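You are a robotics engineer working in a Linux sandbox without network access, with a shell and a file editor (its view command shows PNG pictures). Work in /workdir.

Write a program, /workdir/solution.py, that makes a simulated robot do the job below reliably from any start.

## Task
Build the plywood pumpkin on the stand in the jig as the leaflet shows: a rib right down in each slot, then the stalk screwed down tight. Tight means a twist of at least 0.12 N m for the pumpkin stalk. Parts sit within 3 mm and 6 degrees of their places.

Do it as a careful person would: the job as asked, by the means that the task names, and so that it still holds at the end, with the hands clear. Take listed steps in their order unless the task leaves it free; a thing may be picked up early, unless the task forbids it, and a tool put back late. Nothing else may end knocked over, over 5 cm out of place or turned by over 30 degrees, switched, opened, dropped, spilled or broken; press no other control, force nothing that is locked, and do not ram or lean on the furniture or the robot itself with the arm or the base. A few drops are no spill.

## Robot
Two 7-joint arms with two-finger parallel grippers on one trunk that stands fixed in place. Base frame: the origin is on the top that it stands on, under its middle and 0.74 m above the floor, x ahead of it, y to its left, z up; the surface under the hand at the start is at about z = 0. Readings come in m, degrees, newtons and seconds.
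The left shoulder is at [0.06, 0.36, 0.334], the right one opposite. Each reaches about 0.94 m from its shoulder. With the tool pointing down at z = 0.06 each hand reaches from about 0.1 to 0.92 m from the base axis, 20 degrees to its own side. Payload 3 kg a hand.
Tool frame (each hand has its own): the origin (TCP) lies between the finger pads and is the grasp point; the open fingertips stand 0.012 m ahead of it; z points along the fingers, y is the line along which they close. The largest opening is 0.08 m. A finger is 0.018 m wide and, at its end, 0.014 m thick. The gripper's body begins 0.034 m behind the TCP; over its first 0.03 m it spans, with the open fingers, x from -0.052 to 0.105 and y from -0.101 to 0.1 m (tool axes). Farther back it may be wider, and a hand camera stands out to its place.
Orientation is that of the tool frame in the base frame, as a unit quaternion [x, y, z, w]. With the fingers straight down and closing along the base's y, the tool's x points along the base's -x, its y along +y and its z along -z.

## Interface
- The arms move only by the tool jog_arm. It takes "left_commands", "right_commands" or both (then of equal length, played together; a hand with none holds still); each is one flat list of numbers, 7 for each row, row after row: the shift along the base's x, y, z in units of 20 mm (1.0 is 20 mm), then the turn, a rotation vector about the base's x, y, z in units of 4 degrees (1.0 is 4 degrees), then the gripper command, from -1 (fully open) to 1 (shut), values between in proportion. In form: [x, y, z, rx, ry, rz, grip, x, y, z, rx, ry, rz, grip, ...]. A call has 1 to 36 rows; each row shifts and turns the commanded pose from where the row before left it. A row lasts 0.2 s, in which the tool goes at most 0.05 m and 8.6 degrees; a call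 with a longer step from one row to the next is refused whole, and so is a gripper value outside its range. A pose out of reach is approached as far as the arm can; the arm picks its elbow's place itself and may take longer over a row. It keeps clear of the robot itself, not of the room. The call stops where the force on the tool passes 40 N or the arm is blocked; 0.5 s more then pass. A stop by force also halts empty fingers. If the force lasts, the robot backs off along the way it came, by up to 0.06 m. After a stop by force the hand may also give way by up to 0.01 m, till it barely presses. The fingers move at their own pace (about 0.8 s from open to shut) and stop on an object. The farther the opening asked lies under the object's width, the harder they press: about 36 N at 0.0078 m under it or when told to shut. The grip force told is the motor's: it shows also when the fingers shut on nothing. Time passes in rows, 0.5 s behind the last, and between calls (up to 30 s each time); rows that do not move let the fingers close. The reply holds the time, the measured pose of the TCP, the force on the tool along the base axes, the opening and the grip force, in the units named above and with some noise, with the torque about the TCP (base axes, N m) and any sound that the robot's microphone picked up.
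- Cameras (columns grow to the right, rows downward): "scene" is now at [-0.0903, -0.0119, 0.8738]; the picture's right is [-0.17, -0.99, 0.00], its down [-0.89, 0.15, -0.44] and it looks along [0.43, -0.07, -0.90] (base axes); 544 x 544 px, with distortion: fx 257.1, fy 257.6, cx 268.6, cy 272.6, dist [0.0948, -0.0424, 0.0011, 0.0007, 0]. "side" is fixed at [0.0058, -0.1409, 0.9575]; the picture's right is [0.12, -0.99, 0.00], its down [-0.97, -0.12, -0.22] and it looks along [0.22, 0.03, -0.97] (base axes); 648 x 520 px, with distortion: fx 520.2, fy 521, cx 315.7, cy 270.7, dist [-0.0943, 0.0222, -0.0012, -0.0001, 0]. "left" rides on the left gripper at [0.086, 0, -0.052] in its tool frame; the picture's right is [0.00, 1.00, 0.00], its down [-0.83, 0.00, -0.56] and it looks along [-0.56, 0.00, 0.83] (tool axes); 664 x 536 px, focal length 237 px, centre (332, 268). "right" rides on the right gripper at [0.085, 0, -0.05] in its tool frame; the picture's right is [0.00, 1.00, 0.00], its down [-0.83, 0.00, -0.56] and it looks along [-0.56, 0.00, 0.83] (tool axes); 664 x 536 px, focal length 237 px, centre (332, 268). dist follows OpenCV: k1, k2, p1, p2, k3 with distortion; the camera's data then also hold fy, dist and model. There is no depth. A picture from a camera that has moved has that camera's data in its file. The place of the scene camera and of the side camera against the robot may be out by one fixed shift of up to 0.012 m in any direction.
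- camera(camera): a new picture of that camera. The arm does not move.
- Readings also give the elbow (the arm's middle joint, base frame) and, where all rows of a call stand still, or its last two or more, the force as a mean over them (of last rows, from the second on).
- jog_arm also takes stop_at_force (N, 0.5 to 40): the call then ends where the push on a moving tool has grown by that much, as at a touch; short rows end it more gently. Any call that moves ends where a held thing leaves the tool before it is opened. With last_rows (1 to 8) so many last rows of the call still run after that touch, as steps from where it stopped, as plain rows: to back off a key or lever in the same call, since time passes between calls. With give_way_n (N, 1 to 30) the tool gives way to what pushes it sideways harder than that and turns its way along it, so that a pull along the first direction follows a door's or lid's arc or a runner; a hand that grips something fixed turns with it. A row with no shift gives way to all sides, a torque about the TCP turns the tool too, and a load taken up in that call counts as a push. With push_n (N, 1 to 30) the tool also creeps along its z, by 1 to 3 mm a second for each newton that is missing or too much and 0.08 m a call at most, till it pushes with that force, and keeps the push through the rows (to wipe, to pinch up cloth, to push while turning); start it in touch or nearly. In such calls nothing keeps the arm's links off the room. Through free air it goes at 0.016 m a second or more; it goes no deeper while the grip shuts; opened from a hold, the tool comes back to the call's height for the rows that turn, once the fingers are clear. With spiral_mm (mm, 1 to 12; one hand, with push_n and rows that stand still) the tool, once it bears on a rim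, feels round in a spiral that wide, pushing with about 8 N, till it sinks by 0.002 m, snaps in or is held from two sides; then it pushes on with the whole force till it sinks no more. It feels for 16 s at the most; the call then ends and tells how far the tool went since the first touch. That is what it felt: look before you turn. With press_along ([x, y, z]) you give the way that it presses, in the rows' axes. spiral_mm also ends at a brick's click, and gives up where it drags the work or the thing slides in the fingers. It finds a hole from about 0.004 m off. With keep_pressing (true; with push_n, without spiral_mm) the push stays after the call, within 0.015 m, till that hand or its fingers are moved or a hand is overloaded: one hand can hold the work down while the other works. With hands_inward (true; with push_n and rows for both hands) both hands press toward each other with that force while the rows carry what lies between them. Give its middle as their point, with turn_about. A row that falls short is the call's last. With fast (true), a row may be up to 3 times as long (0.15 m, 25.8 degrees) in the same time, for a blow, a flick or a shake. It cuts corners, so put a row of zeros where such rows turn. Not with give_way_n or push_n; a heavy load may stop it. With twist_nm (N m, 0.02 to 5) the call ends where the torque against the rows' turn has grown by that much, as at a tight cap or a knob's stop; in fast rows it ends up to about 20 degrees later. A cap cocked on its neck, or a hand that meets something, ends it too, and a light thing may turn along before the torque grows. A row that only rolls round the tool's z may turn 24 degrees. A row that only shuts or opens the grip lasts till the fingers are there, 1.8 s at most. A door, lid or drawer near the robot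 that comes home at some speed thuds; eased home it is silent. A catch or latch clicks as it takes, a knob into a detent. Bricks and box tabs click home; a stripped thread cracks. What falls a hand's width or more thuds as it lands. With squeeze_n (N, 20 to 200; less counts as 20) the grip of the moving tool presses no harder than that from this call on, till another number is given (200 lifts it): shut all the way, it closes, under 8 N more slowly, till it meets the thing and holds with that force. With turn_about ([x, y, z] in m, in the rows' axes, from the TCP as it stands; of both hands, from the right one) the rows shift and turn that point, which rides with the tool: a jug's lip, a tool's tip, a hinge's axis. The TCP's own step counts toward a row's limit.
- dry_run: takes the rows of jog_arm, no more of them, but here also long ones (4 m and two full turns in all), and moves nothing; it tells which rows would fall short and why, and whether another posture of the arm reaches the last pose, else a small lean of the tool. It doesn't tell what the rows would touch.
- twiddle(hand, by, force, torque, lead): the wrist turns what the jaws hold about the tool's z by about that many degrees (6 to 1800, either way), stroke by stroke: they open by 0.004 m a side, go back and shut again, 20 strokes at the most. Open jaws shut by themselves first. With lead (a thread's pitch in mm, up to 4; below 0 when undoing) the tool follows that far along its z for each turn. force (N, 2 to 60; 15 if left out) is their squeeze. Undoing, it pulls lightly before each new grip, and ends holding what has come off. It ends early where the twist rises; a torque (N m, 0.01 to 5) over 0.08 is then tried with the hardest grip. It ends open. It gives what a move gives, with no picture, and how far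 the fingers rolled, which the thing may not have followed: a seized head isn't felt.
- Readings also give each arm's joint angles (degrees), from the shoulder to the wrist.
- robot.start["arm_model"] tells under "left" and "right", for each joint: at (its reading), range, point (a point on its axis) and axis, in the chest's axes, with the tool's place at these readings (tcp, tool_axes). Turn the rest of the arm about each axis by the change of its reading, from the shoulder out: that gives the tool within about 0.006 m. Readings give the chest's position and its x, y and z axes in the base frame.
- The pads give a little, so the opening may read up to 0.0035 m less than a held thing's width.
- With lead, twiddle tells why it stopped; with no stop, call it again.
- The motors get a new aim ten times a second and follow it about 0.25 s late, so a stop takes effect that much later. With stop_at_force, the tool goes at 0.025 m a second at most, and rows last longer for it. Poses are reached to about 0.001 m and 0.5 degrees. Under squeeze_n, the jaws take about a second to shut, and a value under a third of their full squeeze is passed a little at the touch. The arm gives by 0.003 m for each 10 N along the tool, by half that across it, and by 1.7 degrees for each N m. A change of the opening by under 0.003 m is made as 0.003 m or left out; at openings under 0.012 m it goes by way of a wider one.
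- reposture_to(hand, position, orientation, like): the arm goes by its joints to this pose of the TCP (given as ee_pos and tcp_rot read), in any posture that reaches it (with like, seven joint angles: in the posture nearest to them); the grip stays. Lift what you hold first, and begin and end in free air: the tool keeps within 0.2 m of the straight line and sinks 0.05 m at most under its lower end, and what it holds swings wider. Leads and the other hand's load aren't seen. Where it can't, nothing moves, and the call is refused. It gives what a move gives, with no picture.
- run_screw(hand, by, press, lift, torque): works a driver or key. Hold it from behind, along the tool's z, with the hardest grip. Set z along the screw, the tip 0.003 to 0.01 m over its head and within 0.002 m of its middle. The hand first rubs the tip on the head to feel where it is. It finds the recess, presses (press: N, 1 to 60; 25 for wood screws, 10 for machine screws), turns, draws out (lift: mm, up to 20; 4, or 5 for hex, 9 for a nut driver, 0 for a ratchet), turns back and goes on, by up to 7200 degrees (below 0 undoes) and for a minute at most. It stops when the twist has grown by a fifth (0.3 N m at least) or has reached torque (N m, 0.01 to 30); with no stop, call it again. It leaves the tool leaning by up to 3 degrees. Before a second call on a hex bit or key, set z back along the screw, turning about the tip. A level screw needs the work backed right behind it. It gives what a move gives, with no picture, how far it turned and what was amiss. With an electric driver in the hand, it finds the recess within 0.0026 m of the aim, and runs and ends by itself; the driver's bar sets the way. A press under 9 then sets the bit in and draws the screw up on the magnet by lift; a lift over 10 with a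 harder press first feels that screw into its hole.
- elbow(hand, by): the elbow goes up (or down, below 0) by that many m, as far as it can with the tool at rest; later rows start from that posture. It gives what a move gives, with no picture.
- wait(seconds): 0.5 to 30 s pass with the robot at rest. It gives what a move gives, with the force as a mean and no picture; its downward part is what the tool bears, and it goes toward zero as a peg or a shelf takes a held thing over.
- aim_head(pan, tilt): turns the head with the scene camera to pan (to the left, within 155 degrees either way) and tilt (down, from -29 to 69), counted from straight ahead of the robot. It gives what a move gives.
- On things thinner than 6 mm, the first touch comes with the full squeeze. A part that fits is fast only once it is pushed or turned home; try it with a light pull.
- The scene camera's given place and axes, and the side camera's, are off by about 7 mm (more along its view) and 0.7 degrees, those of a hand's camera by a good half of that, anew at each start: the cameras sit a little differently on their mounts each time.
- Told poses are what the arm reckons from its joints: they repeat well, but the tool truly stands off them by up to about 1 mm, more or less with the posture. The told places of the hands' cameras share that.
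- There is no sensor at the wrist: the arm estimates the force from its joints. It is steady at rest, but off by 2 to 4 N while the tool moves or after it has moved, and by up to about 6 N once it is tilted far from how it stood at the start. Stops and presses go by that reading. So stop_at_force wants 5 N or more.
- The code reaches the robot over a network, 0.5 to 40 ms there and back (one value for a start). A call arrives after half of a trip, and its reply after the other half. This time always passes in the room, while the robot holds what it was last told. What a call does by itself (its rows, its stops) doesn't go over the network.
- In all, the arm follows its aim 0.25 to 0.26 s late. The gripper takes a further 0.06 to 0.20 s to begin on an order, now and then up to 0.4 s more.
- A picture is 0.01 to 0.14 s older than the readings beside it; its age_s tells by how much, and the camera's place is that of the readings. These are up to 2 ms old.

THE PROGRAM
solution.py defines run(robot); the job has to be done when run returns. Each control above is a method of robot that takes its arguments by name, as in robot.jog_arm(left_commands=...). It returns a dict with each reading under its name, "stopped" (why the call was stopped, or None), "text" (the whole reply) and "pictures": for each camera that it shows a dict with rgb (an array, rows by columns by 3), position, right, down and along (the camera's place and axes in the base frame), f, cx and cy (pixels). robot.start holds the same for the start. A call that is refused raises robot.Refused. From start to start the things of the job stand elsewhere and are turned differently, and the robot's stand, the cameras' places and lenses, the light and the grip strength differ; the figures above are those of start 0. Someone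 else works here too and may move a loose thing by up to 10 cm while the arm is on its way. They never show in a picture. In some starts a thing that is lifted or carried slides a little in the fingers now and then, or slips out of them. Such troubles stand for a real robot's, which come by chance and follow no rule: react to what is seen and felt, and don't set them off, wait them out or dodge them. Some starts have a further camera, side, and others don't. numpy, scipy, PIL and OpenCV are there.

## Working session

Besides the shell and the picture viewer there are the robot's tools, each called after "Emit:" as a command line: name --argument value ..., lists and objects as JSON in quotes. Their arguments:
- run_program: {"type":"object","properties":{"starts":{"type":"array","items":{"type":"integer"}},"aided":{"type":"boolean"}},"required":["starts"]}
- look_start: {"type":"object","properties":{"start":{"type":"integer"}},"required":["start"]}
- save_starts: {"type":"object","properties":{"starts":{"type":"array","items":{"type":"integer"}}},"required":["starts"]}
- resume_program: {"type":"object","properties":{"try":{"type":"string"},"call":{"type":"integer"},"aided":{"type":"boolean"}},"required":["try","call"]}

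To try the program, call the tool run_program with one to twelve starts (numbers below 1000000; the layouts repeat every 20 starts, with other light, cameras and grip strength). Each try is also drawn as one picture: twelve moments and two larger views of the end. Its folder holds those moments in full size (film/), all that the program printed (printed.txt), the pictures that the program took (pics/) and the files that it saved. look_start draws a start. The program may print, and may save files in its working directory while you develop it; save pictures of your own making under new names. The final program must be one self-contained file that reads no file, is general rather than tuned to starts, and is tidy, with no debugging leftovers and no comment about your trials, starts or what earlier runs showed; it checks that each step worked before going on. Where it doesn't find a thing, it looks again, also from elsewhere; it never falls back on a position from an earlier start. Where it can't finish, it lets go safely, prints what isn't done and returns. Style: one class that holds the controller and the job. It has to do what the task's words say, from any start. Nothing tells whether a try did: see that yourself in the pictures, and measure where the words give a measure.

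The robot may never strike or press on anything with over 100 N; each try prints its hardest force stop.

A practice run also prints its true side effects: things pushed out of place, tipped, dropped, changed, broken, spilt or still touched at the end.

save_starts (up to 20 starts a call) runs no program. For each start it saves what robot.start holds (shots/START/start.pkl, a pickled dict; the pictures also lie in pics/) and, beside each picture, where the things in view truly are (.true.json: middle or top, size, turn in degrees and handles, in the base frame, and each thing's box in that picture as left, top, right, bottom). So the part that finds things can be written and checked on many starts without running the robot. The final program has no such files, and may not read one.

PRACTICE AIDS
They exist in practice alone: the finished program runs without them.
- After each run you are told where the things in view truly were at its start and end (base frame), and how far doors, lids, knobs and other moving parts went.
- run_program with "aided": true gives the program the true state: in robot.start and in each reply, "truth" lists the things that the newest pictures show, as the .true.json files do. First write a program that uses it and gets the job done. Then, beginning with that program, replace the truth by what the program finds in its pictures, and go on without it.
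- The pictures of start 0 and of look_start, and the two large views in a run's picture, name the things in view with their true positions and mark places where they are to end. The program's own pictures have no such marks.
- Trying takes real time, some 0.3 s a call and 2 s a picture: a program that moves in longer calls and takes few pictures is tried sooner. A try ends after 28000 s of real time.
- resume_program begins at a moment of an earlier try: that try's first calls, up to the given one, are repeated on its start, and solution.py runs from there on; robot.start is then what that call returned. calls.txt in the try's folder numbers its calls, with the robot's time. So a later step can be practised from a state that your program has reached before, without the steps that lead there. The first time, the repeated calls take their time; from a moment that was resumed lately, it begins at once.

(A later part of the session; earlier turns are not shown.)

Emit:
run_program --starts '[127,1055,1069,1020,1038,1087,1085,1054,1049,1053,1004,1013]'

```text
start 127: the program ran to its end; ended at 939 s after 612 calls; force stops 0; side effects: none; picture: runs/050_start127/film.png
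truly, at the start (base frame, m): pumpkin rib middle [0.3, 0.051, 0.067], turned 90.0 degrees; pumpkin rib middle [0.365, 0.051, 0.067], turned 90.0 degrees; pumpkin rib middle [0.43, 0.051, 0.067], turned 90.0 degrees; pumpkin rib middle [0.3, -0.321, 0.067], turned -90.0 degrees; pumpkin rib middle [0.365, -0.321, 0.067], turned -90.0 degrees; pumpkin rib middle [0.43, -0.321, 0.067], turned -90.0 degrees; pumpkin stalk middle [0.169, -0.174, 0.021], turned -92.0 degrees; pumpkin leaflet middle [0.587, -0.122, 0.133], turned -95.0 degrees; slotted oak stand middle [0.365, -0.135, 0.064], turned -90.0 degrees; bow-tie wedge middle [0.395, 0.2, 0.007], turned -20.0 degrees; bow-tie wedge middle [0.325, 0.2, 0.007], turned -120.0 degrees; grooved frame rail middle [0.36, 0.27, 0.011], turned 0.0 degrees; grooved frame rail middle [0.36, 0.34, 0.011], turned 0.0 degrees
truly, at the end (base frame, m): pumpkin rib middle [0.408, -0.161, 0.067], turned -30.0 degrees; pumpkin rib middle [0.366, -0.085, 0.067], turned 90.0 degrees; pumpkin rib middle [0.409, -0.111, 0.067], turned 29.0 degrees; pumpkin rib middle [0.322, -0.109, 0.067], turned 149.0 degrees; pumpkin rib middle [0.364, -0.185, 0.067], turned -90.0 degrees; pumpkin rib middle [0.321, -0.159, 0.067], turned -151.0 degrees; pumpkin stalk middle [0.365, -0.135, 0.139], turned 123.0 degrees
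Done: all ribs are down in their slots; the stalk is tight (0.23 N m).
-0.399 BACKOFF SHOWN BACKOFF BACKOFF SHOWN pecks 48

start 1055: the program ran to its end; ended at 548 s after 335 calls; force stops 0; side effects: none; picture: runs/050_start1055/film.png
truly, at the start (base frame, m): pumpkin rib middle [0.3, 0.051, 0.067], turned 90.0 degrees; pumpkin rib middle [0.365, 0.051, 0.067], turned 90.0 degrees; pumpkin rib middle [0.43, 0.051, 0.067], turned 90.0 degrees; pumpkin rib middle [0.3, -0.321, 0.067], turned -90.0 degrees; pumpkin rib middle [0.365, -0.321, 0.067], turned -90.0 degrees; pumpkin rib middle [0.43, -0.321, 0.067], turned -90.0 degrees; pumpkin stalk middle [0.142, -0.16, 0.021], turned -35.0 degrees; pumpkin leaflet middle [0.595, -0.029, 0.133], turned -95.0 degrees; bow-tie wedge middle [0.395, 0.2, 0.007], turned -20.0 degrees; grooved frame rail middle [0.36, 0.27, 0.011], turned 0.0 degrees; slotted oak stand middle [0.365, -0.135, 0.064], turned -90.0 degrees; bow-tie wedge middle [0.325, 0.2, 0.007], turned -120.0 degrees; grooved frame rail middle [0.36, 0.34, 0.011], turned 0.0 degrees
truly, at the end (base frame, m): pumpkin rib middle [0.322, -0.109, 0.067], turned 149.0 degrees; pumpkin rib middle [0.366, -0.085, 0.067], turned 89.0 degrees; pumpkin rib middle [0.409, -0.111, 0.067], turned 29.0 degrees; pumpkin rib middle [0.321, -0.159, 0.067], turned -151.0 degrees; pumpkin rib middle [0.364, -0.185, 0.067], turned -92.0 degrees; pumpkin rib middle [0.408, -0.161, 0.067], turned -31.0 degrees; pumpkin stalk middle [0.365, -0.135, 0.139], turned -178.0 degrees
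Done: all ribs are down in their slots; the stalk is tight (0.53 N m).
-0.3761  pecks 8

start 1069: the program ran to its end; ended at 679 s after 430 calls; force stops 0; side effects: none; picture: runs/050_start1069/film.png
truly, at the start (base frame, m): pumpkin rib middle [0.3, 0.051, 0.067], turned 90.0 degrees; pumpkin rib middle [0.365, 0.051, 0.067], turned 90.0 degrees; pumpkin rib middle [0.43, 0.051, 0.067], turned 90.0 degrees; pumpkin rib middle [0.3, -0.321, 0.067], turned -90.0 degrees; pumpkin rib middle [0.365, -0.321, 0.067], turned -90.0 degrees; pumpkin rib middle [0.43, -0.321, 0.067], turned -90.0 degrees; pumpkin stalk middle [0.173, -0.221, 0.021], turned 138.0 degrees; pumpkin leaflet middle [0.569, -0.096, 0.133], turned -88.0 degrees; bow-tie wedge middle [0.395, 0.2, 0.007], turned -20.0 degrees; bow-tie wedge middle [0.325, 0.2, 0.007], turned -120.0 degrees; slotted oak stand middle [0.365, -0.135, 0.064], turned -90.0 degrees; grooved frame rail middle [0.36, 0.27, 0.011], turned 0.0 degrees; grooved frame rail middle [0.36, 0.34, 0.011], turned 0.0 degrees
truly, at the end (base frame, m): pumpkin rib middle [0.322, -0.109, 0.067], turned 149.0 degrees; pumpkin rib middle [0.366, -0.085, 0.067], turned 89.0 degrees; pumpkin rib middle [0.409, -0.111, 0.067], turned 29.0 degrees; pumpkin rib middle [0.321, -0.159, 0.067], turned -151.0 degrees; pumpkin rib middle [0.364, -0.185, 0.067], turned -91.0 degrees; pumpkin rib middle [0.408, -0.161, 0.067], turned -31.0 degrees; pumpkin stalk middle [0.365, -0.135, 0.139], turned -130.0 degrees
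Done: all ribs are down in their slots; the stalk is tight (0.26 N m).
-0.3969 BACKOFF pecks 12

start 1020: the program ran to its end; ended at 530 s after 322 calls; force stops 0; side effects: none; picture: runs/050_start1020/film.png
truly, at the start (base frame, m): pumpkin rib middle [0.3, 0.051, 0.067], turned 90.0 degrees; pumpkin rib middle [0.365, 0.051, 0.067], turned 90.0 degrees; pumpkin rib middle [0.43, 0.051, 0.067], turned 90.0 degrees; pumpkin rib middle [0.3, -0.321, 0.067], turned -90.0 degrees; pumpkin rib middle [0.365, -0.321, 0.067], turned -90.0 degrees; pumpkin rib middle [0.43, -0.321, 0.067], turned -90.0 degrees; pumpkin stalk middle [0.169, -0.248, 0.021], turned -78.0 degrees; pumpkin leaflet middle [0.59, -0.082, 0.133], turned -85.0 degrees; slotted oak stand middle [0.365, -0.135, 0.064], turned -90.0 degrees; bow-tie wedge middle [0.395, 0.2, 0.007], turned -20.0 degrees; bow-tie wedge middle [0.325, 0.2, 0.007], turned -120.0 degrees
truly, at the end (base frame, m): pumpkin rib middle [0.322, -0.109, 0.067], turned 149.0 degrees; pumpkin rib middle [0.366, -0.085, 0.067], turned 89.0 degrees; pumpkin rib middle [0.409, -0.111, 0.067], turned 29.0 degrees; pumpkin rib middle [0.321, -0.159, 0.067], turned -151.0 degrees; pumpkin rib middle [0.364, -0.185, 0.067], turned -91.0 degrees; pumpkin rib middle [0.408, -0.161, 0.067], turned -31.0 degrees; pumpkin stalk middle [0.365, -0.135, 0.139], turned 1.0 degrees
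Done: all ribs are down in their slots; the stalk is tight (0.49 N m).
-0.375  pecks 7

start 1038: the program ran to its end; ended at 580 s after 357 calls; force stops 0; side effects: none; picture: runs/050_start1038/film.png
truly, at the start (base frame, m): pumpkin rib middle [0.3, 0.051, 0.067], turned 90.0 degrees; pumpkin rib middle [0.365, 0.051, 0.067], turned 90.0 degrees; pumpkin rib middle [0.43, 0.051, 0.067], turned 90.0 degrees; pumpkin rib middle [0.3, -0.321, 0.067], turned -90.0 degrees; pumpkin rib middle [0.365, -0.321, 0.067], turned -90.0 degrees; pumpkin rib middle [0.43, -0.321, 0.067], turned -90.0 degrees; pumpkin stalk middle [0.181, -0.259, 0.021], turned 111.0 degrees; pumpkin leaflet middle [0.572, -0.111, 0.133], turned -94.0 degrees; slotted oak stand middle [0.365, -0.135, 0.064], turned -90.0 degrees; bow-tie wedge middle [0.395, 0.2, 0.007], turned -20.0 degrees
truly, at the end (base frame, m): pumpkin rib middle [0.322, -0.109, 0.067], turned 149.0 degrees; pumpkin rib middle [0.366, -0.085, 0.067], turned 89.0 degrees; pumpkin rib middle [0.409, -0.111, 0.067], turned 30.0 degrees; pumpkin rib middle [0.364, -0.185, 0.067], turned -91.0 degrees; pumpkin rib middle [0.408, -0.161, 0.067], turned -30.0 degrees; pumpkin rib middle [0.321, -0.159, 0.067], turned -151.0 degrees; pumpkin stalk middle [0.365, -0.135, 0.139], turned -161.0 degrees
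Done: all ribs are down in their slots; the stalk is tight (0.29 N m).
-0.3761  pecks 6

start 1087: the program ran to its end; ended at 545 s after 340 calls; force stops 0; side effects: none; picture: runs/050_start1087/film.png
truly, at the start (base frame, m): pumpkin rib middle [0.3, 0.051, 0.067], turned 90.0 degrees; pumpkin rib middle [0.365, 0.051, 0.067], turned 90.0 degrees; pumpkin rib middle [0.43, 0.051, 0.067], turned 90.0 degrees; pumpkin rib middle [0.3, -0.321, 0.067], turned -90.0 degrees; pumpkin rib middle [0.365, -0.321, 0.067], turned -90.0 degrees; pumpkin rib middle [0.43, -0.321, 0.067], turned -90.0 degrees; pumpkin stalk middle [0.169, -0.174, 0.021], turned -92.0 degrees; pumpkin leaflet middle [0.587, -0.122, 0.133], turned -95.0 degrees; slotted oak stand middle [0.365, -0.135, 0.064], turned -90.0 degrees; bow-tie wedge middle [0.395, 0.2, 0.007], turned -20.0 degrees; bow-tie wedge middle [0.325, 0.2, 0.007], turned -120.0 degrees; grooved frame rail middle [0.36, 0.27, 0.011], turned 0.0 degrees; grooved frame rail middle [0.36, 0.34, 0.011], turned 0.0 degrees
truly, at the end (base frame, m): pumpkin rib middle [0.322, -0.109, 0.067], turned 149.0 degrees; pumpkin rib middle [0.366, -0.085, 0.067], turned 89.0 degrees; pumpkin rib middle [0.409, -0.111, 0.067], turned 29.0 degrees; pumpkin rib middle [0.321, -0.159, 0.067], turned -151.0 degrees; pumpkin rib middle [0.364, -0.185, 0.067], turned -91.0 degrees; pumpkin rib middle [0.408, -0.161, 0.067], turned -31.0 degrees; pumpkin stalk middle [0.365, -0.135, 0.139], turned 45.0 degrees
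Done: all ribs are down in their slots; the stalk is tight (0.46 N m).
-0.3771 PUTBACK pecks 6

start 1085: the program ran to its end; ended at 538 s after 324 calls; force stops 0; side effects: none; picture: runs/050_start1085/film.png
truly, at the start (base frame, m): pumpkin rib middle [0.3, 0.051, 0.067], turned 90.0 degrees; pumpkin rib middle [0.365, 0.051, 0.067], turned 90.0 degrees; pumpkin rib middle [0.43, 0.051, 0.067], turned 90.0 degrees; pumpkin rib middle [0.3, -0.321, 0.067], turned -90.0 degrees; pumpkin rib middle [0.365, -0.321, 0.067], turned -90.0 degrees; pumpkin rib middle [0.43, -0.321, 0.067], turned -90.0 degrees; pumpkin stalk middle [0.19, -0.218, 0.021], turned 80.0 degrees; pumpkin leaflet middle [0.584, -0.048, 0.133], turned -83.0 degrees; bow-tie wedge middle [0.395, 0.2, 0.007], turned -20.0 degrees; slotted oak stand middle [0.365, -0.135, 0.064], turned -90.0 degrees; bow-tie wedge middle [0.325, 0.2, 0.007], turned -120.0 degrees; grooved frame rail middle [0.36, 0.27, 0.011], turned 0.0 degrees
truly, at the end (base frame, m): pumpkin rib middle [0.322, -0.109, 0.067], turned 149.0 degrees; pumpkin rib middle [0.366, -0.085, 0.067], turned 90.0 degrees; pumpkin rib middle [0.409, -0.111, 0.067], turned 29.0 degrees; pumpkin rib middle [0.321, -0.159, 0.067], turned -151.0 degrees; pumpkin rib middle [0.364, -0.185, 0.067], turned -91.0 degrees; pumpkin rib middle [0.408, -0.161, 0.067], turned -31.0 degrees; pumpkin stalk middle [0.365, -0.135, 0.139], turned -68.0 degrees
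Done: all ribs are down in their slots; the stalk is tight (0.47 N m).
-0.3741  pecks 6

start 1054: the program ran to its end; ended at 517 s after 312 calls; force stops 0; side effects: none; picture: runs/050_start1054/film.png
truly, at the start (base frame, m): pumpkin rib middle [0.3, 0.051, 0.067], turned 90.0 degrees; pumpkin rib middle [0.365, 0.051, 0.067], turned 90.0 degrees; pumpkin rib middle [0.43, 0.051, 0.067], turned 90.0 degrees; pumpkin rib middle [0.3, -0.321, 0.067], turned -90.0 degrees; pumpkin rib middle [0.365, -0.321, 0.067], turned -90.0 degrees; pumpkin rib middle [0.43, -0.321, 0.067], turned -90.0 degrees; pumpkin stalk middle [0.229, -0.311, 0.021], turned 127.0 degrees; pumpkin leaflet middle [0.583, -0.149, 0.133], turned -97.0 degrees; slotted oak stand middle [0.365, -0.135, 0.064], turned -90.0 degrees
truly, at the end (base frame, m): pumpkin rib middle [0.322, -0.109, 0.067], turned 149.0 degrees; pumpkin rib middle [0.366, -0.085, 0.067], turned 89.0 degrees; pumpkin rib middle [0.409, -0.111, 0.067], turned 29.0 degrees; pumpkin rib middle [0.364, -0.185, 0.067], turned -91.0 degrees; pumpkin rib middle [0.408, -0.161, 0.067], turned -31.0 degrees; pumpkin rib middle [0.321, -0.159, 0.067], turned -151.0 degrees; pumpkin stalk middle [0.365, -0.135, 0.139], turned -90.0 degrees
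Done: all ribs are down in their slots; the stalk is tight (0.31 N m).
-0.3761  pecks 6

start 1049: the program ran to its end; ended at 574 s after 367 calls; force stops 0; side effects: none; picture: runs/050_start1049/film.png
truly, at the start (base frame, m): pumpkin rib middle [0.3, 0.051, 0.067], turned 90.0 degrees; pumpkin rib middle [0.365, 0.051, 0.067], turned 90.0 degrees; pumpkin rib middle [0.43, 0.051, 0.067], turned 90.0 degrees; pumpkin rib middle [0.3, -0.321, 0.067], turned -90.0 degrees; pumpkin rib middle [0.365, -0.321, 0.067], turned -90.0 degrees; pumpkin rib middle [0.43, -0.321, 0.067], turned -90.0 degrees; pumpkin stalk middle [0.173, -0.221, 0.021], turned 138.0 degrees; pumpkin leaflet middle [0.569, -0.096, 0.133], turned -88.0 degrees; bow-tie wedge middle [0.395, 0.2, 0.007], turned -20.0 degrees; slotted oak stand middle [0.365, -0.135, 0.064], turned -90.0 degrees; grooved frame rail middle [0.36, 0.27, 0.011], turned 0.0 degrees; bow-tie wedge middle [0.325, 0.2, 0.007], turned -120.0 degrees
truly, at the end (base frame, m): pumpkin rib middle [0.322, -0.109, 0.067], turned 149.0 degrees; pumpkin rib middle [0.409, -0.111, 0.067], turned 29.0 degrees; pumpkin rib middle [0.366, -0.085, 0.067], turned 90.0 degrees; pumpkin rib middle [0.321, -0.159, 0.067], turned -151.0 degrees; pumpkin rib middle [0.364, -0.185, 0.067], turned -91.0 degrees; pumpkin rib middle [0.408, -0.161, 0.067], turned -31.0 degrees; pumpkin stalk middle [0.365, -0.135, 0.139], turned -66.0 degrees
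Done: all ribs are down in their slots; the stalk is tight (0.43 N m).
-0.376 BACKOFF BACKOFF pecks 6

start 1053: the program ran to its end; ended at 563 s after 356 calls; force stops 0; side effects: none; picture: runs/050_start1053/film.png
truly, at the start (base frame, m): pumpkin rib middle [0.25, 0.051, 0.067], turned 90.0 degrees; pumpkin rib middle [0.315, 0.051, 0.067], turned 90.0 degrees; pumpkin rib middle [0.38, 0.051, 0.067], turned 90.0 degrees; pumpkin rib middle [0.25, -0.321, 0.067], turned -90.0 degrees; pumpkin rib middle [0.315, -0.321, 0.067], turned -90.0 degrees; pumpkin rib middle [0.38, -0.321, 0.067], turned -90.0 degrees; pumpkin stalk middle [0.163, -0.212, 0.021], turned 121.0 degrees; pumpkin leaflet middle [0.526, -0.142, 0.133], turned -93.0 degrees; slotted oak stand middle [0.315, -0.135, 0.064], turned -90.0 degrees; bow-tie wedge middle [0.345, 0.2, 0.007], turned -20.0 degrees
truly, at the end (base frame, m): pumpkin rib middle [0.272, -0.109, 0.067], turned 149.0 degrees; pumpkin rib middle [0.316, -0.085, 0.067], turned 89.0 degrees; pumpkin rib middle [0.359, -0.111, 0.067], turned 29.0 degrees; pumpkin rib middle [0.271, -0.159, 0.067], turned -151.0 degrees; pumpkin rib middle [0.314, -0.185, 0.067], turned -91.0 degrees; pumpkin rib middle [0.358, -0.161, 0.067], turned -30.0 degrees; pumpkin stalk middle [0.315, -0.135, 0.139], turned -163.0 degrees
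Done: all ribs are down in their slots; the stalk is tight (0.29 N m).
-0.3929  pecks 10

start 1004: the program ran to its end; ended at 571 s after 353 calls; force stops 0; side effects: none; picture: runs/050_start1004/film.png
truly, at the start (base frame, m): pumpkin rib middle [0.3, 0.051, 0.067], turned 90.0 degrees; pumpkin rib middle [0.365, 0.051, 0.067], turned 90.0 degrees; pumpkin rib middle [0.43, 0.051, 0.067], turned 90.0 degrees; pumpkin rib middle [0.3, -0.321, 0.067], turned -90.0 degrees; pumpkin rib middle [0.365, -0.321, 0.067], turned -90.0 degrees; pumpkin rib middle [0.43, -0.321, 0.067], turned -90.0 degrees; pumpkin stalk middle [0.185, -0.217, 0.021], turned -120.0 degrees; pumpkin leaflet middle [0.571, -0.176, 0.133], turned -90.0 degrees; slotted oak stand middle [0.365, -0.135, 0.064], turned -90.0 degrees; bow-tie wedge middle [0.395, 0.2, 0.007], turned -20.0 degrees; bow-tie wedge middle [0.325, 0.2, 0.007], turned -120.0 degrees; grooved frame rail middle [0.36, 0.27, 0.011], turned 0.0 degrees; grooved frame rail middle [0.36, 0.34, 0.011], turned 0.0 degrees
truly, at the end (base frame, m): pumpkin rib middle [0.322, -0.109, 0.067], turned 149.0 degrees; pumpkin rib middle [0.366, -0.085, 0.067], turned 89.0 degrees; pumpkin rib middle [0.409, -0.111, 0.067], turned 29.0 degrees; pumpkin rib middle [0.321, -0.159, 0.067], turned -151.0 degrees; pumpkin rib middle [0.364, -0.185, 0.067], turned -91.0 degrees; pumpkin rib middle [0.408, -0.161, 0.067], turned -31.0 degrees; pumpkin stalk middle [0.365, -0.135, 0.139], turned 95.0 degrees
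Done: all ribs are down in their slots; the stalk is tight (0.34 N m).
-0.3752 PUTBACK SHOWN pecks 7

start 1013: the program ran to its end; ended at 548 s after 357 calls; force stops 0; side effects: none; picture: runs/050_start1013/film.png
truly, at the start (base frame, m): pumpkin rib middle [0.25, 0.051, 0.067], turned 90.0 degrees; pumpkin rib middle [0.315, 0.051, 0.067], turned 90.0 degrees; pumpkin rib middle [0.38, 0.051, 0.067], turned 90.0 degrees; pumpkin rib middle [0.25, -0.321, 0.067], turned -90.0 degrees; pumpkin rib middle [0.315, -0.321, 0.067], turned -90.0 degrees; pumpkin rib middle [0.38, -0.321, 0.067], turned -90.0 degrees; pumpkin stalk middle [0.163, -0.212, 0.021], turned 121.0 degrees; pumpkin leaflet middle [0.526, -0.142, 0.133], turned -93.0 degrees; slotted oak stand middle [0.315, -0.135, 0.064], turned -90.0 degrees
truly, at the end (base frame, m): pumpkin rib middle [0.272, -0.109, 0.067], turned 149.0 degrees; pumpkin rib middle [0.316, -0.084, 0.067], turned 89.0 degrees; pumpkin rib middle [0.359, -0.11, 0.067], turned 30.0 degrees; pumpkin rib middle [0.271, -0.159, 0.067], turned -151.0 degrees; pumpkin rib middle [0.314, -0.185, 0.067], turned -91.0 degrees; pumpkin rib middle [0.358, -0.161, 0.067], turned -31.0 degrees; pumpkin stalk middle [0.315, -0.135, 0.139], turned -177.0 degrees
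Done: all ribs are down in their slots; the stalk is tight (0.34 N m).
-0.3959  pecks 6
```

```bash
cd /workdir && ./mk.sh final && awk 'length>120' solution.py | wc -l && python unused.py; grep -n "note(\|DEV\|spy" solution.py; wc solution.py; mkdir -p keep/051 && cp vis.py kin.py hold.py ctl.py foot.py solution.py keep/051/; cat mk.sh
```

```text
2150 solution.py
0
const _
const _
method __init__
fn run
  2150  13529 114193 solution.py
#!/bin/sh
# mk.sh dev [extra.py] | final
cd /workdir
if [ "$1" = final ]; then cat vis.py kin.py hold.py ctl.py | grep -v '# DEV$' > solution.py; else cat vis.py kin.py hold.py ctl.py $2 foot.py > solution.py; fi
python -c "import solution" && wc -l solution.py
```

Emit:
run_program --starts '[200,201,202,203,204,205,206,207,208,209,213,219]'

```text
start 200: the program ran to its end; ended at 569 s after 418 calls; force stops 0; side effects: none; picture: runs/051_start200/film.png
truly, at the start (base frame, m): pumpkin rib middle [0.3, 0.051, 0.067], turned 90.0 degrees; pumpkin rib middle [0.365, 0.051, 0.067], turned 90.0 degrees; pumpkin rib middle [0.43, 0.051, 0.067], turned 90.0 degrees; pumpkin rib middle [0.3, -0.321, 0.067], turned -90.0 degrees; pumpkin rib middle [0.365, -0.321, 0.067], turned -90.0 degrees; pumpkin rib middle [0.43, -0.321, 0.067], turned -90.0 degrees; pumpkin stalk middle [0.17, -0.247, 0.021], turned -78.0 degrees; pumpkin leaflet middle [0.59, -0.081, 0.133], turned -85.0 degrees; slotted oak stand middle [0.365, -0.135, 0.064], turned -90.0 degrees; bow-tie wedge middle [0.395, 0.2, 0.007], turned -20.0 degrees; bow-tie wedge middle [0.325, 0.2, 0.007], turned -120.0 degrees; grooved frame rail middle [0.36, 0.27, 0.011], turned 0.0 degrees
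truly, at the end (base frame, m): pumpkin rib middle [0.322, -0.109, 0.067], turned 149.0 degrees; pumpkin rib middle [0.366, -0.085, 0.067], turned 89.0 degrees; pumpkin rib middle [0.409, -0.11, 0.067], turned 29.0 degrees; pumpkin rib middle [0.321, -0.159, 0.067], turned -151.0 degrees; pumpkin rib middle [0.364, -0.185, 0.067], turned -90.0 degrees; pumpkin rib middle [0.408, -0.16, 0.067], turned -30.0 degrees; pumpkin stalk middle [0.365, -0.135, 0.139], turned 81.0 degrees
Done: all ribs are down in their slots; the stalk is tight (0.32 N m).

start 201: the program ran to its end; ended at 548 s after 353 calls; force stops 0; side effects: none; picture: runs/051_start201/film.png
truly, at the start (base frame, m): pumpkin rib middle [0.3, 0.051, 0.067], turned 90.0 degrees; pumpkin rib middle [0.365, 0.051, 0.067], turned 90.0 degrees; pumpkin rib middle [0.43, 0.051, 0.067], turned 90.0 degrees; pumpkin rib middle [0.3, -0.321, 0.067], turned -90.0 degrees; pumpkin rib middle [0.365, -0.321, 0.067], turned -90.0 degrees; pumpkin rib middle [0.43, -0.321, 0.067], turned -90.0 degrees; pumpkin stalk middle [0.187, -0.118, 0.021], turned -105.0 degrees; pumpkin leaflet middle [0.615, -0.135, 0.133], turned -90.0 degrees; slotted oak stand middle [0.365, -0.135, 0.064], turned -90.0 degrees; bow-tie wedge middle [0.395, 0.2, 0.007], turned -20.0 degrees; grooved frame rail middle [0.36, 0.27, 0.011], turned 0.0 degrees; bow-tie wedge middle [0.325, 0.2, 0.007], turned -120.0 degrees
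truly, at the end (base frame, m): pumpkin rib middle [0.322, -0.109, 0.067], turned 149.0 degrees; pumpkin rib middle [0.366, -0.085, 0.067], turned 89.0 degrees; pumpkin rib middle [0.409, -0.111, 0.067], turned 29.0 degrees; pumpkin rib middle [0.321, -0.159, 0.067], turned -151.0 degrees; pumpkin rib middle [0.364, -0.185, 0.067], turned -91.0 degrees; pumpkin rib middle [0.408, -0.161, 0.067], turned -31.0 degrees; pumpkin stalk middle [0.365, -0.135, 0.139], turned 124.0 degrees
Done: all ribs are down in their slots; the stalk is tight (0.34 N m).

start 202: the program ran to its end; ended at 601 s after 420 calls; force stops 0; side effects: none; picture: runs/051_start202/film.png
truly, at the start (base frame, m): pumpkin rib middle [0.3, 0.051, 0.067], turned 90.0 degrees; pumpkin rib middle [0.365, 0.051, 0.067], turned 90.0 degrees; pumpkin rib middle [0.43, 0.051, 0.067], turned 90.0 degrees; pumpkin rib middle [0.3, -0.321, 0.067], turned -90.0 degrees; pumpkin rib middle [0.365, -0.321, 0.067], turned -90.0 degrees; pumpkin rib middle [0.43, -0.321, 0.067], turned -90.0 degrees; pumpkin stalk middle [0.176, -0.257, 0.021], turned -142.0 degrees; pumpkin leaflet middle [0.589, -0.212, 0.133], turned -86.0 degrees; slotted oak stand middle [0.365, -0.135, 0.064], turned -90.0 degrees; bow-tie wedge middle [0.395, 0.2, 0.007], turned -20.0 degrees; bow-tie wedge middle [0.325, 0.2, 0.007], turned -120.0 degrees; grooved frame rail middle [0.36, 0.27, 0.011], turned 0.0 degrees
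truly, at the end (base frame, m): pumpkin rib middle [0.322, -0.109, 0.067], turned 149.0 degrees; pumpkin rib middle [0.366, -0.084, 0.067], turned 89.0 degrees; pumpkin rib middle [0.408, -0.11, 0.067], turned 29.0 degrees; pumpkin rib middle [0.321, -0.159, 0.067], turned -151.0 degrees; pumpkin rib middle [0.364, -0.185, 0.067], turned -91.0 degrees; pumpkin rib middle [0.408, -0.16, 0.067], turned -31.0 degrees; pumpkin stalk middle [0.365, -0.135, 0.139], turned 95.0 degrees
Done: all ribs are down in their slots; the stalk is tight (0.36 N m).

start 203: the program ran to its end; ended at 1232 s after 838 calls; force stops 0; side effects: none; picture: runs/051_start203/film.png
truly, at the start (base frame, m): pumpkin rib middle [0.3, 0.051, 0.067], turned 90.0 degrees; pumpkin rib middle [0.365, 0.051, 0.067], turned 90.0 degrees; pumpkin rib middle [0.43, 0.051, 0.067], turned 90.0 degrees; pumpkin rib middle [0.3, -0.321, 0.067], turned -90.0 degrees; pumpkin rib middle [0.365, -0.321, 0.067], turned -90.0 degrees; pumpkin rib middle [0.43, -0.321, 0.067], turned -90.0 degrees; pumpkin stalk middle [0.126, -0.123, 0.021], turned 130.0 degrees; pumpkin leaflet middle [0.59, -0.116, 0.133], turned -85.0 degrees; bow-tie wedge middle [0.395, 0.2, 0.007], turned -20.0 degrees; slotted oak stand middle [0.365, -0.135, 0.064], turned -90.0 degrees; bow-tie wedge middle [0.325, 0.2, 0.007], turned -120.0 degrees; grooved frame rail middle [0.36, 0.27, 0.011], turned 0.0 degrees
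truly, at the end (base frame, m): pumpkin rib middle [0.323, -0.109, 0.067], turned 150.0 degrees; pumpkin rib middle [0.366, -0.084, 0.067], turned 90.0 degrees; pumpkin rib middle [0.409, -0.11, 0.067], turned 30.0 degrees; pumpkin rib middle [0.322, -0.16, 0.067], turned -150.0 degrees; pumpkin rib middle [0.366, -0.184, 0.067], turned -90.0 degrees; pumpkin rib middle [0.41, -0.16, 0.067], turned -30.0 degrees; pumpkin stalk middle [0.112, -0.05, 0.021], turned -94.0 degrees
Stopped: the stalk would not go on
Not done: all ribs are down in their slots; the stalk is not screwed down tight.

start 204: the program ran to its end; ended at 518 s after 318 calls; force stops 0; side effects: none; picture: runs/051_start204/film.png
truly, at the start (base frame, m): pumpkin rib middle [0.3, 0.051, 0.067], turned 90.0 degrees; pumpkin rib middle [0.365, 0.051, 0.067], turned 90.0 degrees; pumpkin rib middle [0.43, 0.051, 0.067], turned 90.0 degrees; pumpkin rib middle [0.3, -0.321, 0.067], turned -90.0 degrees; pumpkin rib middle [0.365, -0.321, 0.067], turned -90.0 degrees; pumpkin rib middle [0.43, -0.321, 0.067], turned -90.0 degrees; pumpkin stalk middle [0.185, -0.217, 0.021], turned -120.0 degrees; pumpkin leaflet middle [0.571, -0.176, 0.133], turned -90.0 degrees; bow-tie wedge middle [0.395, 0.2, 0.007], turned -20.0 degrees; bow-tie wedge middle [0.325, 0.2, 0.007], turned -120.0 degrees; slotted oak stand middle [0.365, -0.135, 0.064], turned -90.0 degrees; grooved frame rail middle [0.36, 0.27, 0.011], turned 0.0 degrees; grooved frame rail middle [0.36, 0.34, 0.011], turned 0.0 degrees
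truly, at the end (base frame, m): pumpkin rib middle [0.322, -0.109, 0.067], turned 148.0 degrees; pumpkin rib middle [0.366, -0.085, 0.067], turned 89.0 degrees; pumpkin rib middle [0.409, -0.111, 0.067], turned 29.0 degrees; pumpkin rib middle [0.321, -0.159, 0.067], turned -151.0 degrees; pumpkin rib middle [0.364, -0.185, 0.067], turned -91.0 degrees; pumpkin rib middle [0.408, -0.161, 0.067], turned -31.0 degrees; pumpkin stalk middle [0.365, -0.135, 0.139], turned 92.0 degrees
Done: all ribs are down in their slots; the stalk is tight (0.44 N m).

start 205: the program ran to its end; ended at 626 s after 441 calls; force stops 0; side effects: none; picture: runs/051_start205/film.png
truly, at the start (base frame, m): pumpkin rib middle [0.3, 0.051, 0.067], turned 90.0 degrees; pumpkin rib middle [0.365, 0.051, 0.067], turned 90.0 degrees; pumpkin rib middle [0.43, 0.051, 0.067], turned 90.0 degrees; pumpkin rib middle [0.3, -0.321, 0.067], turned -90.0 degrees; pumpkin rib middle [0.365, -0.321, 0.067], turned -90.0 degrees; pumpkin rib middle [0.43, -0.321, 0.067], turned -90.0 degrees; pumpkin stalk middle [0.19, -0.218, 0.021], turned 80.0 degrees; pumpkin leaflet middle [0.584, -0.048, 0.133], turned -83.0 degrees; slotted oak stand middle [0.365, -0.135, 0.064], turned -90.0 degrees
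truly, at the end (base frame, m): pumpkin rib middle [0.322, -0.109, 0.067], turned 149.0 degrees; pumpkin rib middle [0.366, -0.085, 0.067], turned 89.0 degrees; pumpkin rib middle [0.409, -0.111, 0.067], turned 29.0 degrees; pumpkin rib middle [0.321, -0.159, 0.067], turned -151.0 degrees; pumpkin rib middle [0.364, -0.185, 0.067], turned -91.0 degrees; pumpkin rib middle [0.408, -0.161, 0.067], turned -31.0 degrees; pumpkin stalk middle [0.365, -0.135, 0.139], turned 155.0 degrees
Done: all ribs are down in their slots; the stalk is tight (0.22 N m).

start 206: the program ran to its end; ended at 489 s after 312 calls; force stops 0; side effects: none; picture: runs/051_start206/film.png
truly, at the start (base frame, m): pumpkin rib middle [0.3, 0.051, 0.067], turned 90.0 degrees; pumpkin rib middle [0.365, 0.051, 0.067], turned 90.0 degrees; pumpkin rib middle [0.43, 0.051, 0.067], turned 90.0 degrees; pumpkin rib middle [0.3, -0.321, 0.067], turned -90.0 degrees; pumpkin rib middle [0.365, -0.321, 0.067], turned -90.0 degrees; pumpkin rib middle [0.43, -0.321, 0.067], turned -90.0 degrees; pumpkin stalk middle [0.17, -0.118, 0.021], turned 160.0 degrees; pumpkin leaflet middle [0.606, -0.033, 0.133], turned -92.0 degrees; bow-tie wedge middle [0.395, 0.2, 0.007], turned -20.0 degrees; slotted oak stand middle [0.365, -0.135, 0.064], turned -90.0 degrees; bow-tie wedge middle [0.325, 0.2, 0.007], turned -120.0 degrees; grooved frame rail middle [0.36, 0.27, 0.011], turned 0.0 degrees; grooved frame rail middle [0.36, 0.34, 0.011], turned 0.0 degrees
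truly, at the end (base frame, m): pumpkin rib middle [0.322, -0.109, 0.067], turned 149.0 degrees; pumpkin rib middle [0.366, -0.084, 0.067], turned 89.0 degrees; pumpkin rib middle [0.409, -0.111, 0.067], turned 29.0 degrees; pumpkin rib middle [0.321, -0.159, 0.067], turned -151.0 degrees; pumpkin rib middle [0.364, -0.185, 0.067], turned -91.0 degrees; pumpkin rib middle [0.408, -0.161, 0.067], turned -31.0 degrees; pumpkin stalk middle [0.365, -0.135, 0.139], turned -69.0 degrees
Done: all ribs are down in their slots; the stalk is tight (0.45 N m).

start 207: the program ran to its end; ended at 539 s after 332 calls; force stops 0; side effects: none; picture: runs/051_start207/film.png
truly, at the start (base frame, m): pumpkin rib middle [0.3, 0.051, 0.067], turned 90.0 degrees; pumpkin rib middle [0.365, 0.051, 0.067], turned 90.0 degrees; pumpkin rib middle [0.43, 0.051, 0.067], turned 90.0 degrees; pumpkin rib middle [0.3, -0.321, 0.067], turned -90.0 degrees; pumpkin rib middle [0.365, -0.321, 0.067], turned -90.0 degrees; pumpkin rib middle [0.43, -0.321, 0.067], turned -90.0 degrees; pumpkin stalk middle [0.169, -0.174, 0.021], turned -92.0 degrees; pumpkin leaflet middle [0.587, -0.122, 0.133], turned -95.0 degrees; slotted oak stand middle [0.365, -0.135, 0.064], turned -90.0 degrees; bow-tie wedge middle [0.395, 0.2, 0.007], turned -20.0 degrees; bow-tie wedge middle [0.325, 0.2, 0.007], turned -120.0 degrees; grooved frame rail middle [0.36, 0.27, 0.011], turned 0.0 degrees
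truly, at the end (base frame, m): pumpkin rib middle [0.322, -0.109, 0.067], turned 149.0 degrees; pumpkin rib middle [0.366, -0.085, 0.067], turned 89.0 degrees; pumpkin rib middle [0.408, -0.111, 0.067], turned 29.0 degrees; pumpkin rib middle [0.321, -0.16, 0.067], turned -151.0 degrees; pumpkin rib middle [0.364, -0.185, 0.067], turned -91.0 degrees; pumpkin rib middle [0.408, -0.161, 0.067], turned -31.0 degrees; pumpkin stalk middle [0.365, -0.135, 0.139], turned 62.0 degrees
Done: all ribs are down in their slots; the stalk is tight (0.38 N m).

start 208: the program ran to its end; ended at 623 s after 465 calls; force stops 0; side effects: none; picture: runs/051_start208/film.png
truly, at the start (base frame, m): pumpkin rib middle [0.25, 0.051, 0.067], turned 90.0 degrees; pumpkin rib middle [0.315, 0.051, 0.067], turned 90.0 degrees; pumpkin rib middle [0.38, 0.051, 0.067], turned 90.0 degrees; pumpkin rib middle [0.25, -0.321, 0.067], turned -90.0 degrees; pumpkin rib middle [0.315, -0.321, 0.067], turned -90.0 degrees; pumpkin rib middle [0.38, -0.321, 0.067], turned -90.0 degrees; pumpkin stalk middle [0.067, -0.179, 0.021], turned 42.0 degrees; pumpkin leaflet middle [0.542, -0.126, 0.133], turned -86.0 degrees; bow-tie wedge middle [0.345, 0.2, 0.007], turned -20.0 degrees; slotted oak stand middle [0.315, -0.135, 0.064], turned -90.0 degrees; bow-tie wedge middle [0.275, 0.2, 0.007], turned -120.0 degrees; grooved frame rail middle [0.31, 0.27, 0.011], turned 0.0 degrees
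truly, at the end (base frame, m): pumpkin rib middle [0.272, -0.109, 0.067], turned 149.0 degrees; pumpkin rib middle [0.315, -0.085, 0.067], turned 90.0 degrees; pumpkin rib middle [0.359, -0.111, 0.067], turned 29.0 degrees; pumpkin rib middle [0.271, -0.159, 0.067], turned -150.0 degrees; pumpkin rib middle [0.314, -0.185, 0.067], turned -90.0 degrees; pumpkin rib middle [0.358, -0.161, 0.067], turned -31.0 degrees; pumpkin stalk middle [0.315, -0.135, 0.139], turned -152.0 degrees
Done: all ribs are down in their slots; the stalk is tight (0.27 N m).

start 209: the program ran to its end; ended at 510 s after 326 calls; force stops 0; side effects: none; picture: runs/051_start209/film.png
truly, at the start (base frame, m): pumpkin rib middle [0.3, 0.051, 0.067], turned 90.0 degrees; pumpkin rib middle [0.365, 0.051, 0.067], turned 90.0 degrees; pumpkin rib middle [0.43, 0.051, 0.067], turned 90.0 degrees; pumpkin rib middle [0.3, -0.321, 0.067], turned -90.0 degrees; pumpkin rib middle [0.365, -0.321, 0.067], turned -90.0 degrees; pumpkin rib middle [0.43, -0.321, 0.067], turned -90.0 degrees; pumpkin stalk middle [0.173, -0.221, 0.021], turned 138.0 degrees; pumpkin leaflet middle [0.569, -0.096, 0.133], turned -88.0 degrees; bow-tie wedge middle [0.395, 0.2, 0.007], turned -20.0 degrees; slotted oak stand middle [0.365, -0.135, 0.064], turned -90.0 degrees; bow-tie wedge middle [0.325, 0.2, 0.007], turned -120.0 degrees; grooved frame rail middle [0.36, 0.27, 0.011], turned 0.0 degrees; grooved frame rail middle [0.36, 0.34, 0.011], turned 0.0 degrees
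truly, at the end (base frame, m): pumpkin rib middle [0.322, -0.109, 0.067], turned 149.0 degrees; pumpkin rib middle [0.366, -0.085, 0.067], turned 89.0 degrees; pumpkin rib middle [0.409, -0.111, 0.067], turned 29.0 degrees; pumpkin rib middle [0.321, -0.159, 0.067], turned -151.0 degrees; pumpkin rib middle [0.364, -0.185, 0.067], turned -91.0 degrees; pumpkin rib middle [0.408, -0.161, 0.067], turned -31.0 degrees; pumpkin stalk middle [0.365, -0.135, 0.139], turned -106.0 degrees
Done: all ribs are down in their slots; the stalk is tight (0.33 N m).

start 213: the program ran to its end; ended at 622 s after 426 calls; force stops 0; side effects: none; picture: runs/051_start213/film.png
truly, at the start (base frame, m): pumpkin rib middle [0.25, 0.051, 0.067], turned 90.0 degrees; pumpkin rib middle [0.315, 0.051, 0.067], turned 90.0 degrees; pumpkin rib middle [0.38, 0.051, 0.067], turned 90.0 degrees; pumpkin rib middle [0.25, -0.321, 0.067], turned -90.0 degrees; pumpkin rib middle [0.315, -0.321, 0.067], turned -90.0 degrees; pumpkin rib middle [0.38, -0.321, 0.067], turned -90.0 degrees; pumpkin stalk middle [0.163, -0.212, 0.021], turned 121.0 degrees; pumpkin leaflet middle [0.526, -0.142, 0.133], turned -93.0 degrees; slotted oak stand middle [0.315, -0.135, 0.064], turned -90.0 degrees; bow-tie wedge middle [0.345, 0.2, 0.007], turned -20.0 degrees
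truly, at the end (base frame, m): pumpkin rib middle [0.272, -0.109, 0.067], turned 149.0 degrees; pumpkin rib middle [0.316, -0.085, 0.067], turned 89.0 degrees; pumpkin rib middle [0.359, -0.111, 0.067], turned 29.0 degrees; pumpkin rib middle [0.271, -0.159, 0.067], turned -151.0 degrees; pumpkin rib middle [0.314, -0.185, 0.067], turned -90.0 degrees; pumpkin rib middle [0.358, -0.161, 0.067], turned -31.0 degrees; pumpkin stalk middle [0.315, -0.135, 0.139], turned -176.0 degrees
Done: all ribs are down in their slots; the stalk is tight (0.41 N m).

start 219: the program ran to its end; ended at 562 s after 404 calls; force stops 0; side effects: none; picture: runs/051_start219/film.png
truly, at the start (base frame, m): pumpkin rib middle [0.3, 0.001, 0.067], turned 90.0 degrees; pumpkin rib middle [0.365, 0.001, 0.067], turned 90.0 degrees; pumpkin rib middle [0.43, 0.001, 0.067], turned 90.0 degrees; pumpkin rib middle [0.3, -0.371, 0.067], turned -90.0 degrees; pumpkin rib middle [0.365, -0.371, 0.067], turned -90.0 degrees; pumpkin rib middle [0.43, -0.371, 0.067], turned -90.0 degrees; pumpkin stalk middle [0.136, -0.257, 0.021], turned 167.0 degrees; pumpkin leaflet middle [0.585, -0.246, 0.133], turned -82.0 degrees; bow-tie wedge middle [0.395, 0.15, 0.007], turned -20.0 degrees; slotted oak stand middle [0.365, -0.185, 0.064], turned -90.0 degrees; bow-tie wedge middle [0.325, 0.15, 0.007], turned -120.0 degrees; grooved frame rail middle [0.36, 0.22, 0.011], turned 0.0 degrees
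truly, at the end (base frame, m): pumpkin rib middle [0.322, -0.16, 0.067], turned 150.0 degrees; pumpkin rib middle [0.365, -0.135, 0.067], turned 90.0 degrees; pumpkin rib middle [0.408, -0.161, 0.067], turned 30.0 degrees; pumpkin rib middle [0.321, -0.21, 0.067], turned -150.0 degrees; pumpkin rib middle [0.364, -0.235, 0.067], turned -91.0 degrees; pumpkin rib middle [0.408, -0.211, 0.067], turned -31.0 degrees; pumpkin stalk middle [0.365, -0.185, 0.139], turned 65.0 degrees
Done: all ribs are down in their slots; the stalk is tight (0.19 N m).
```

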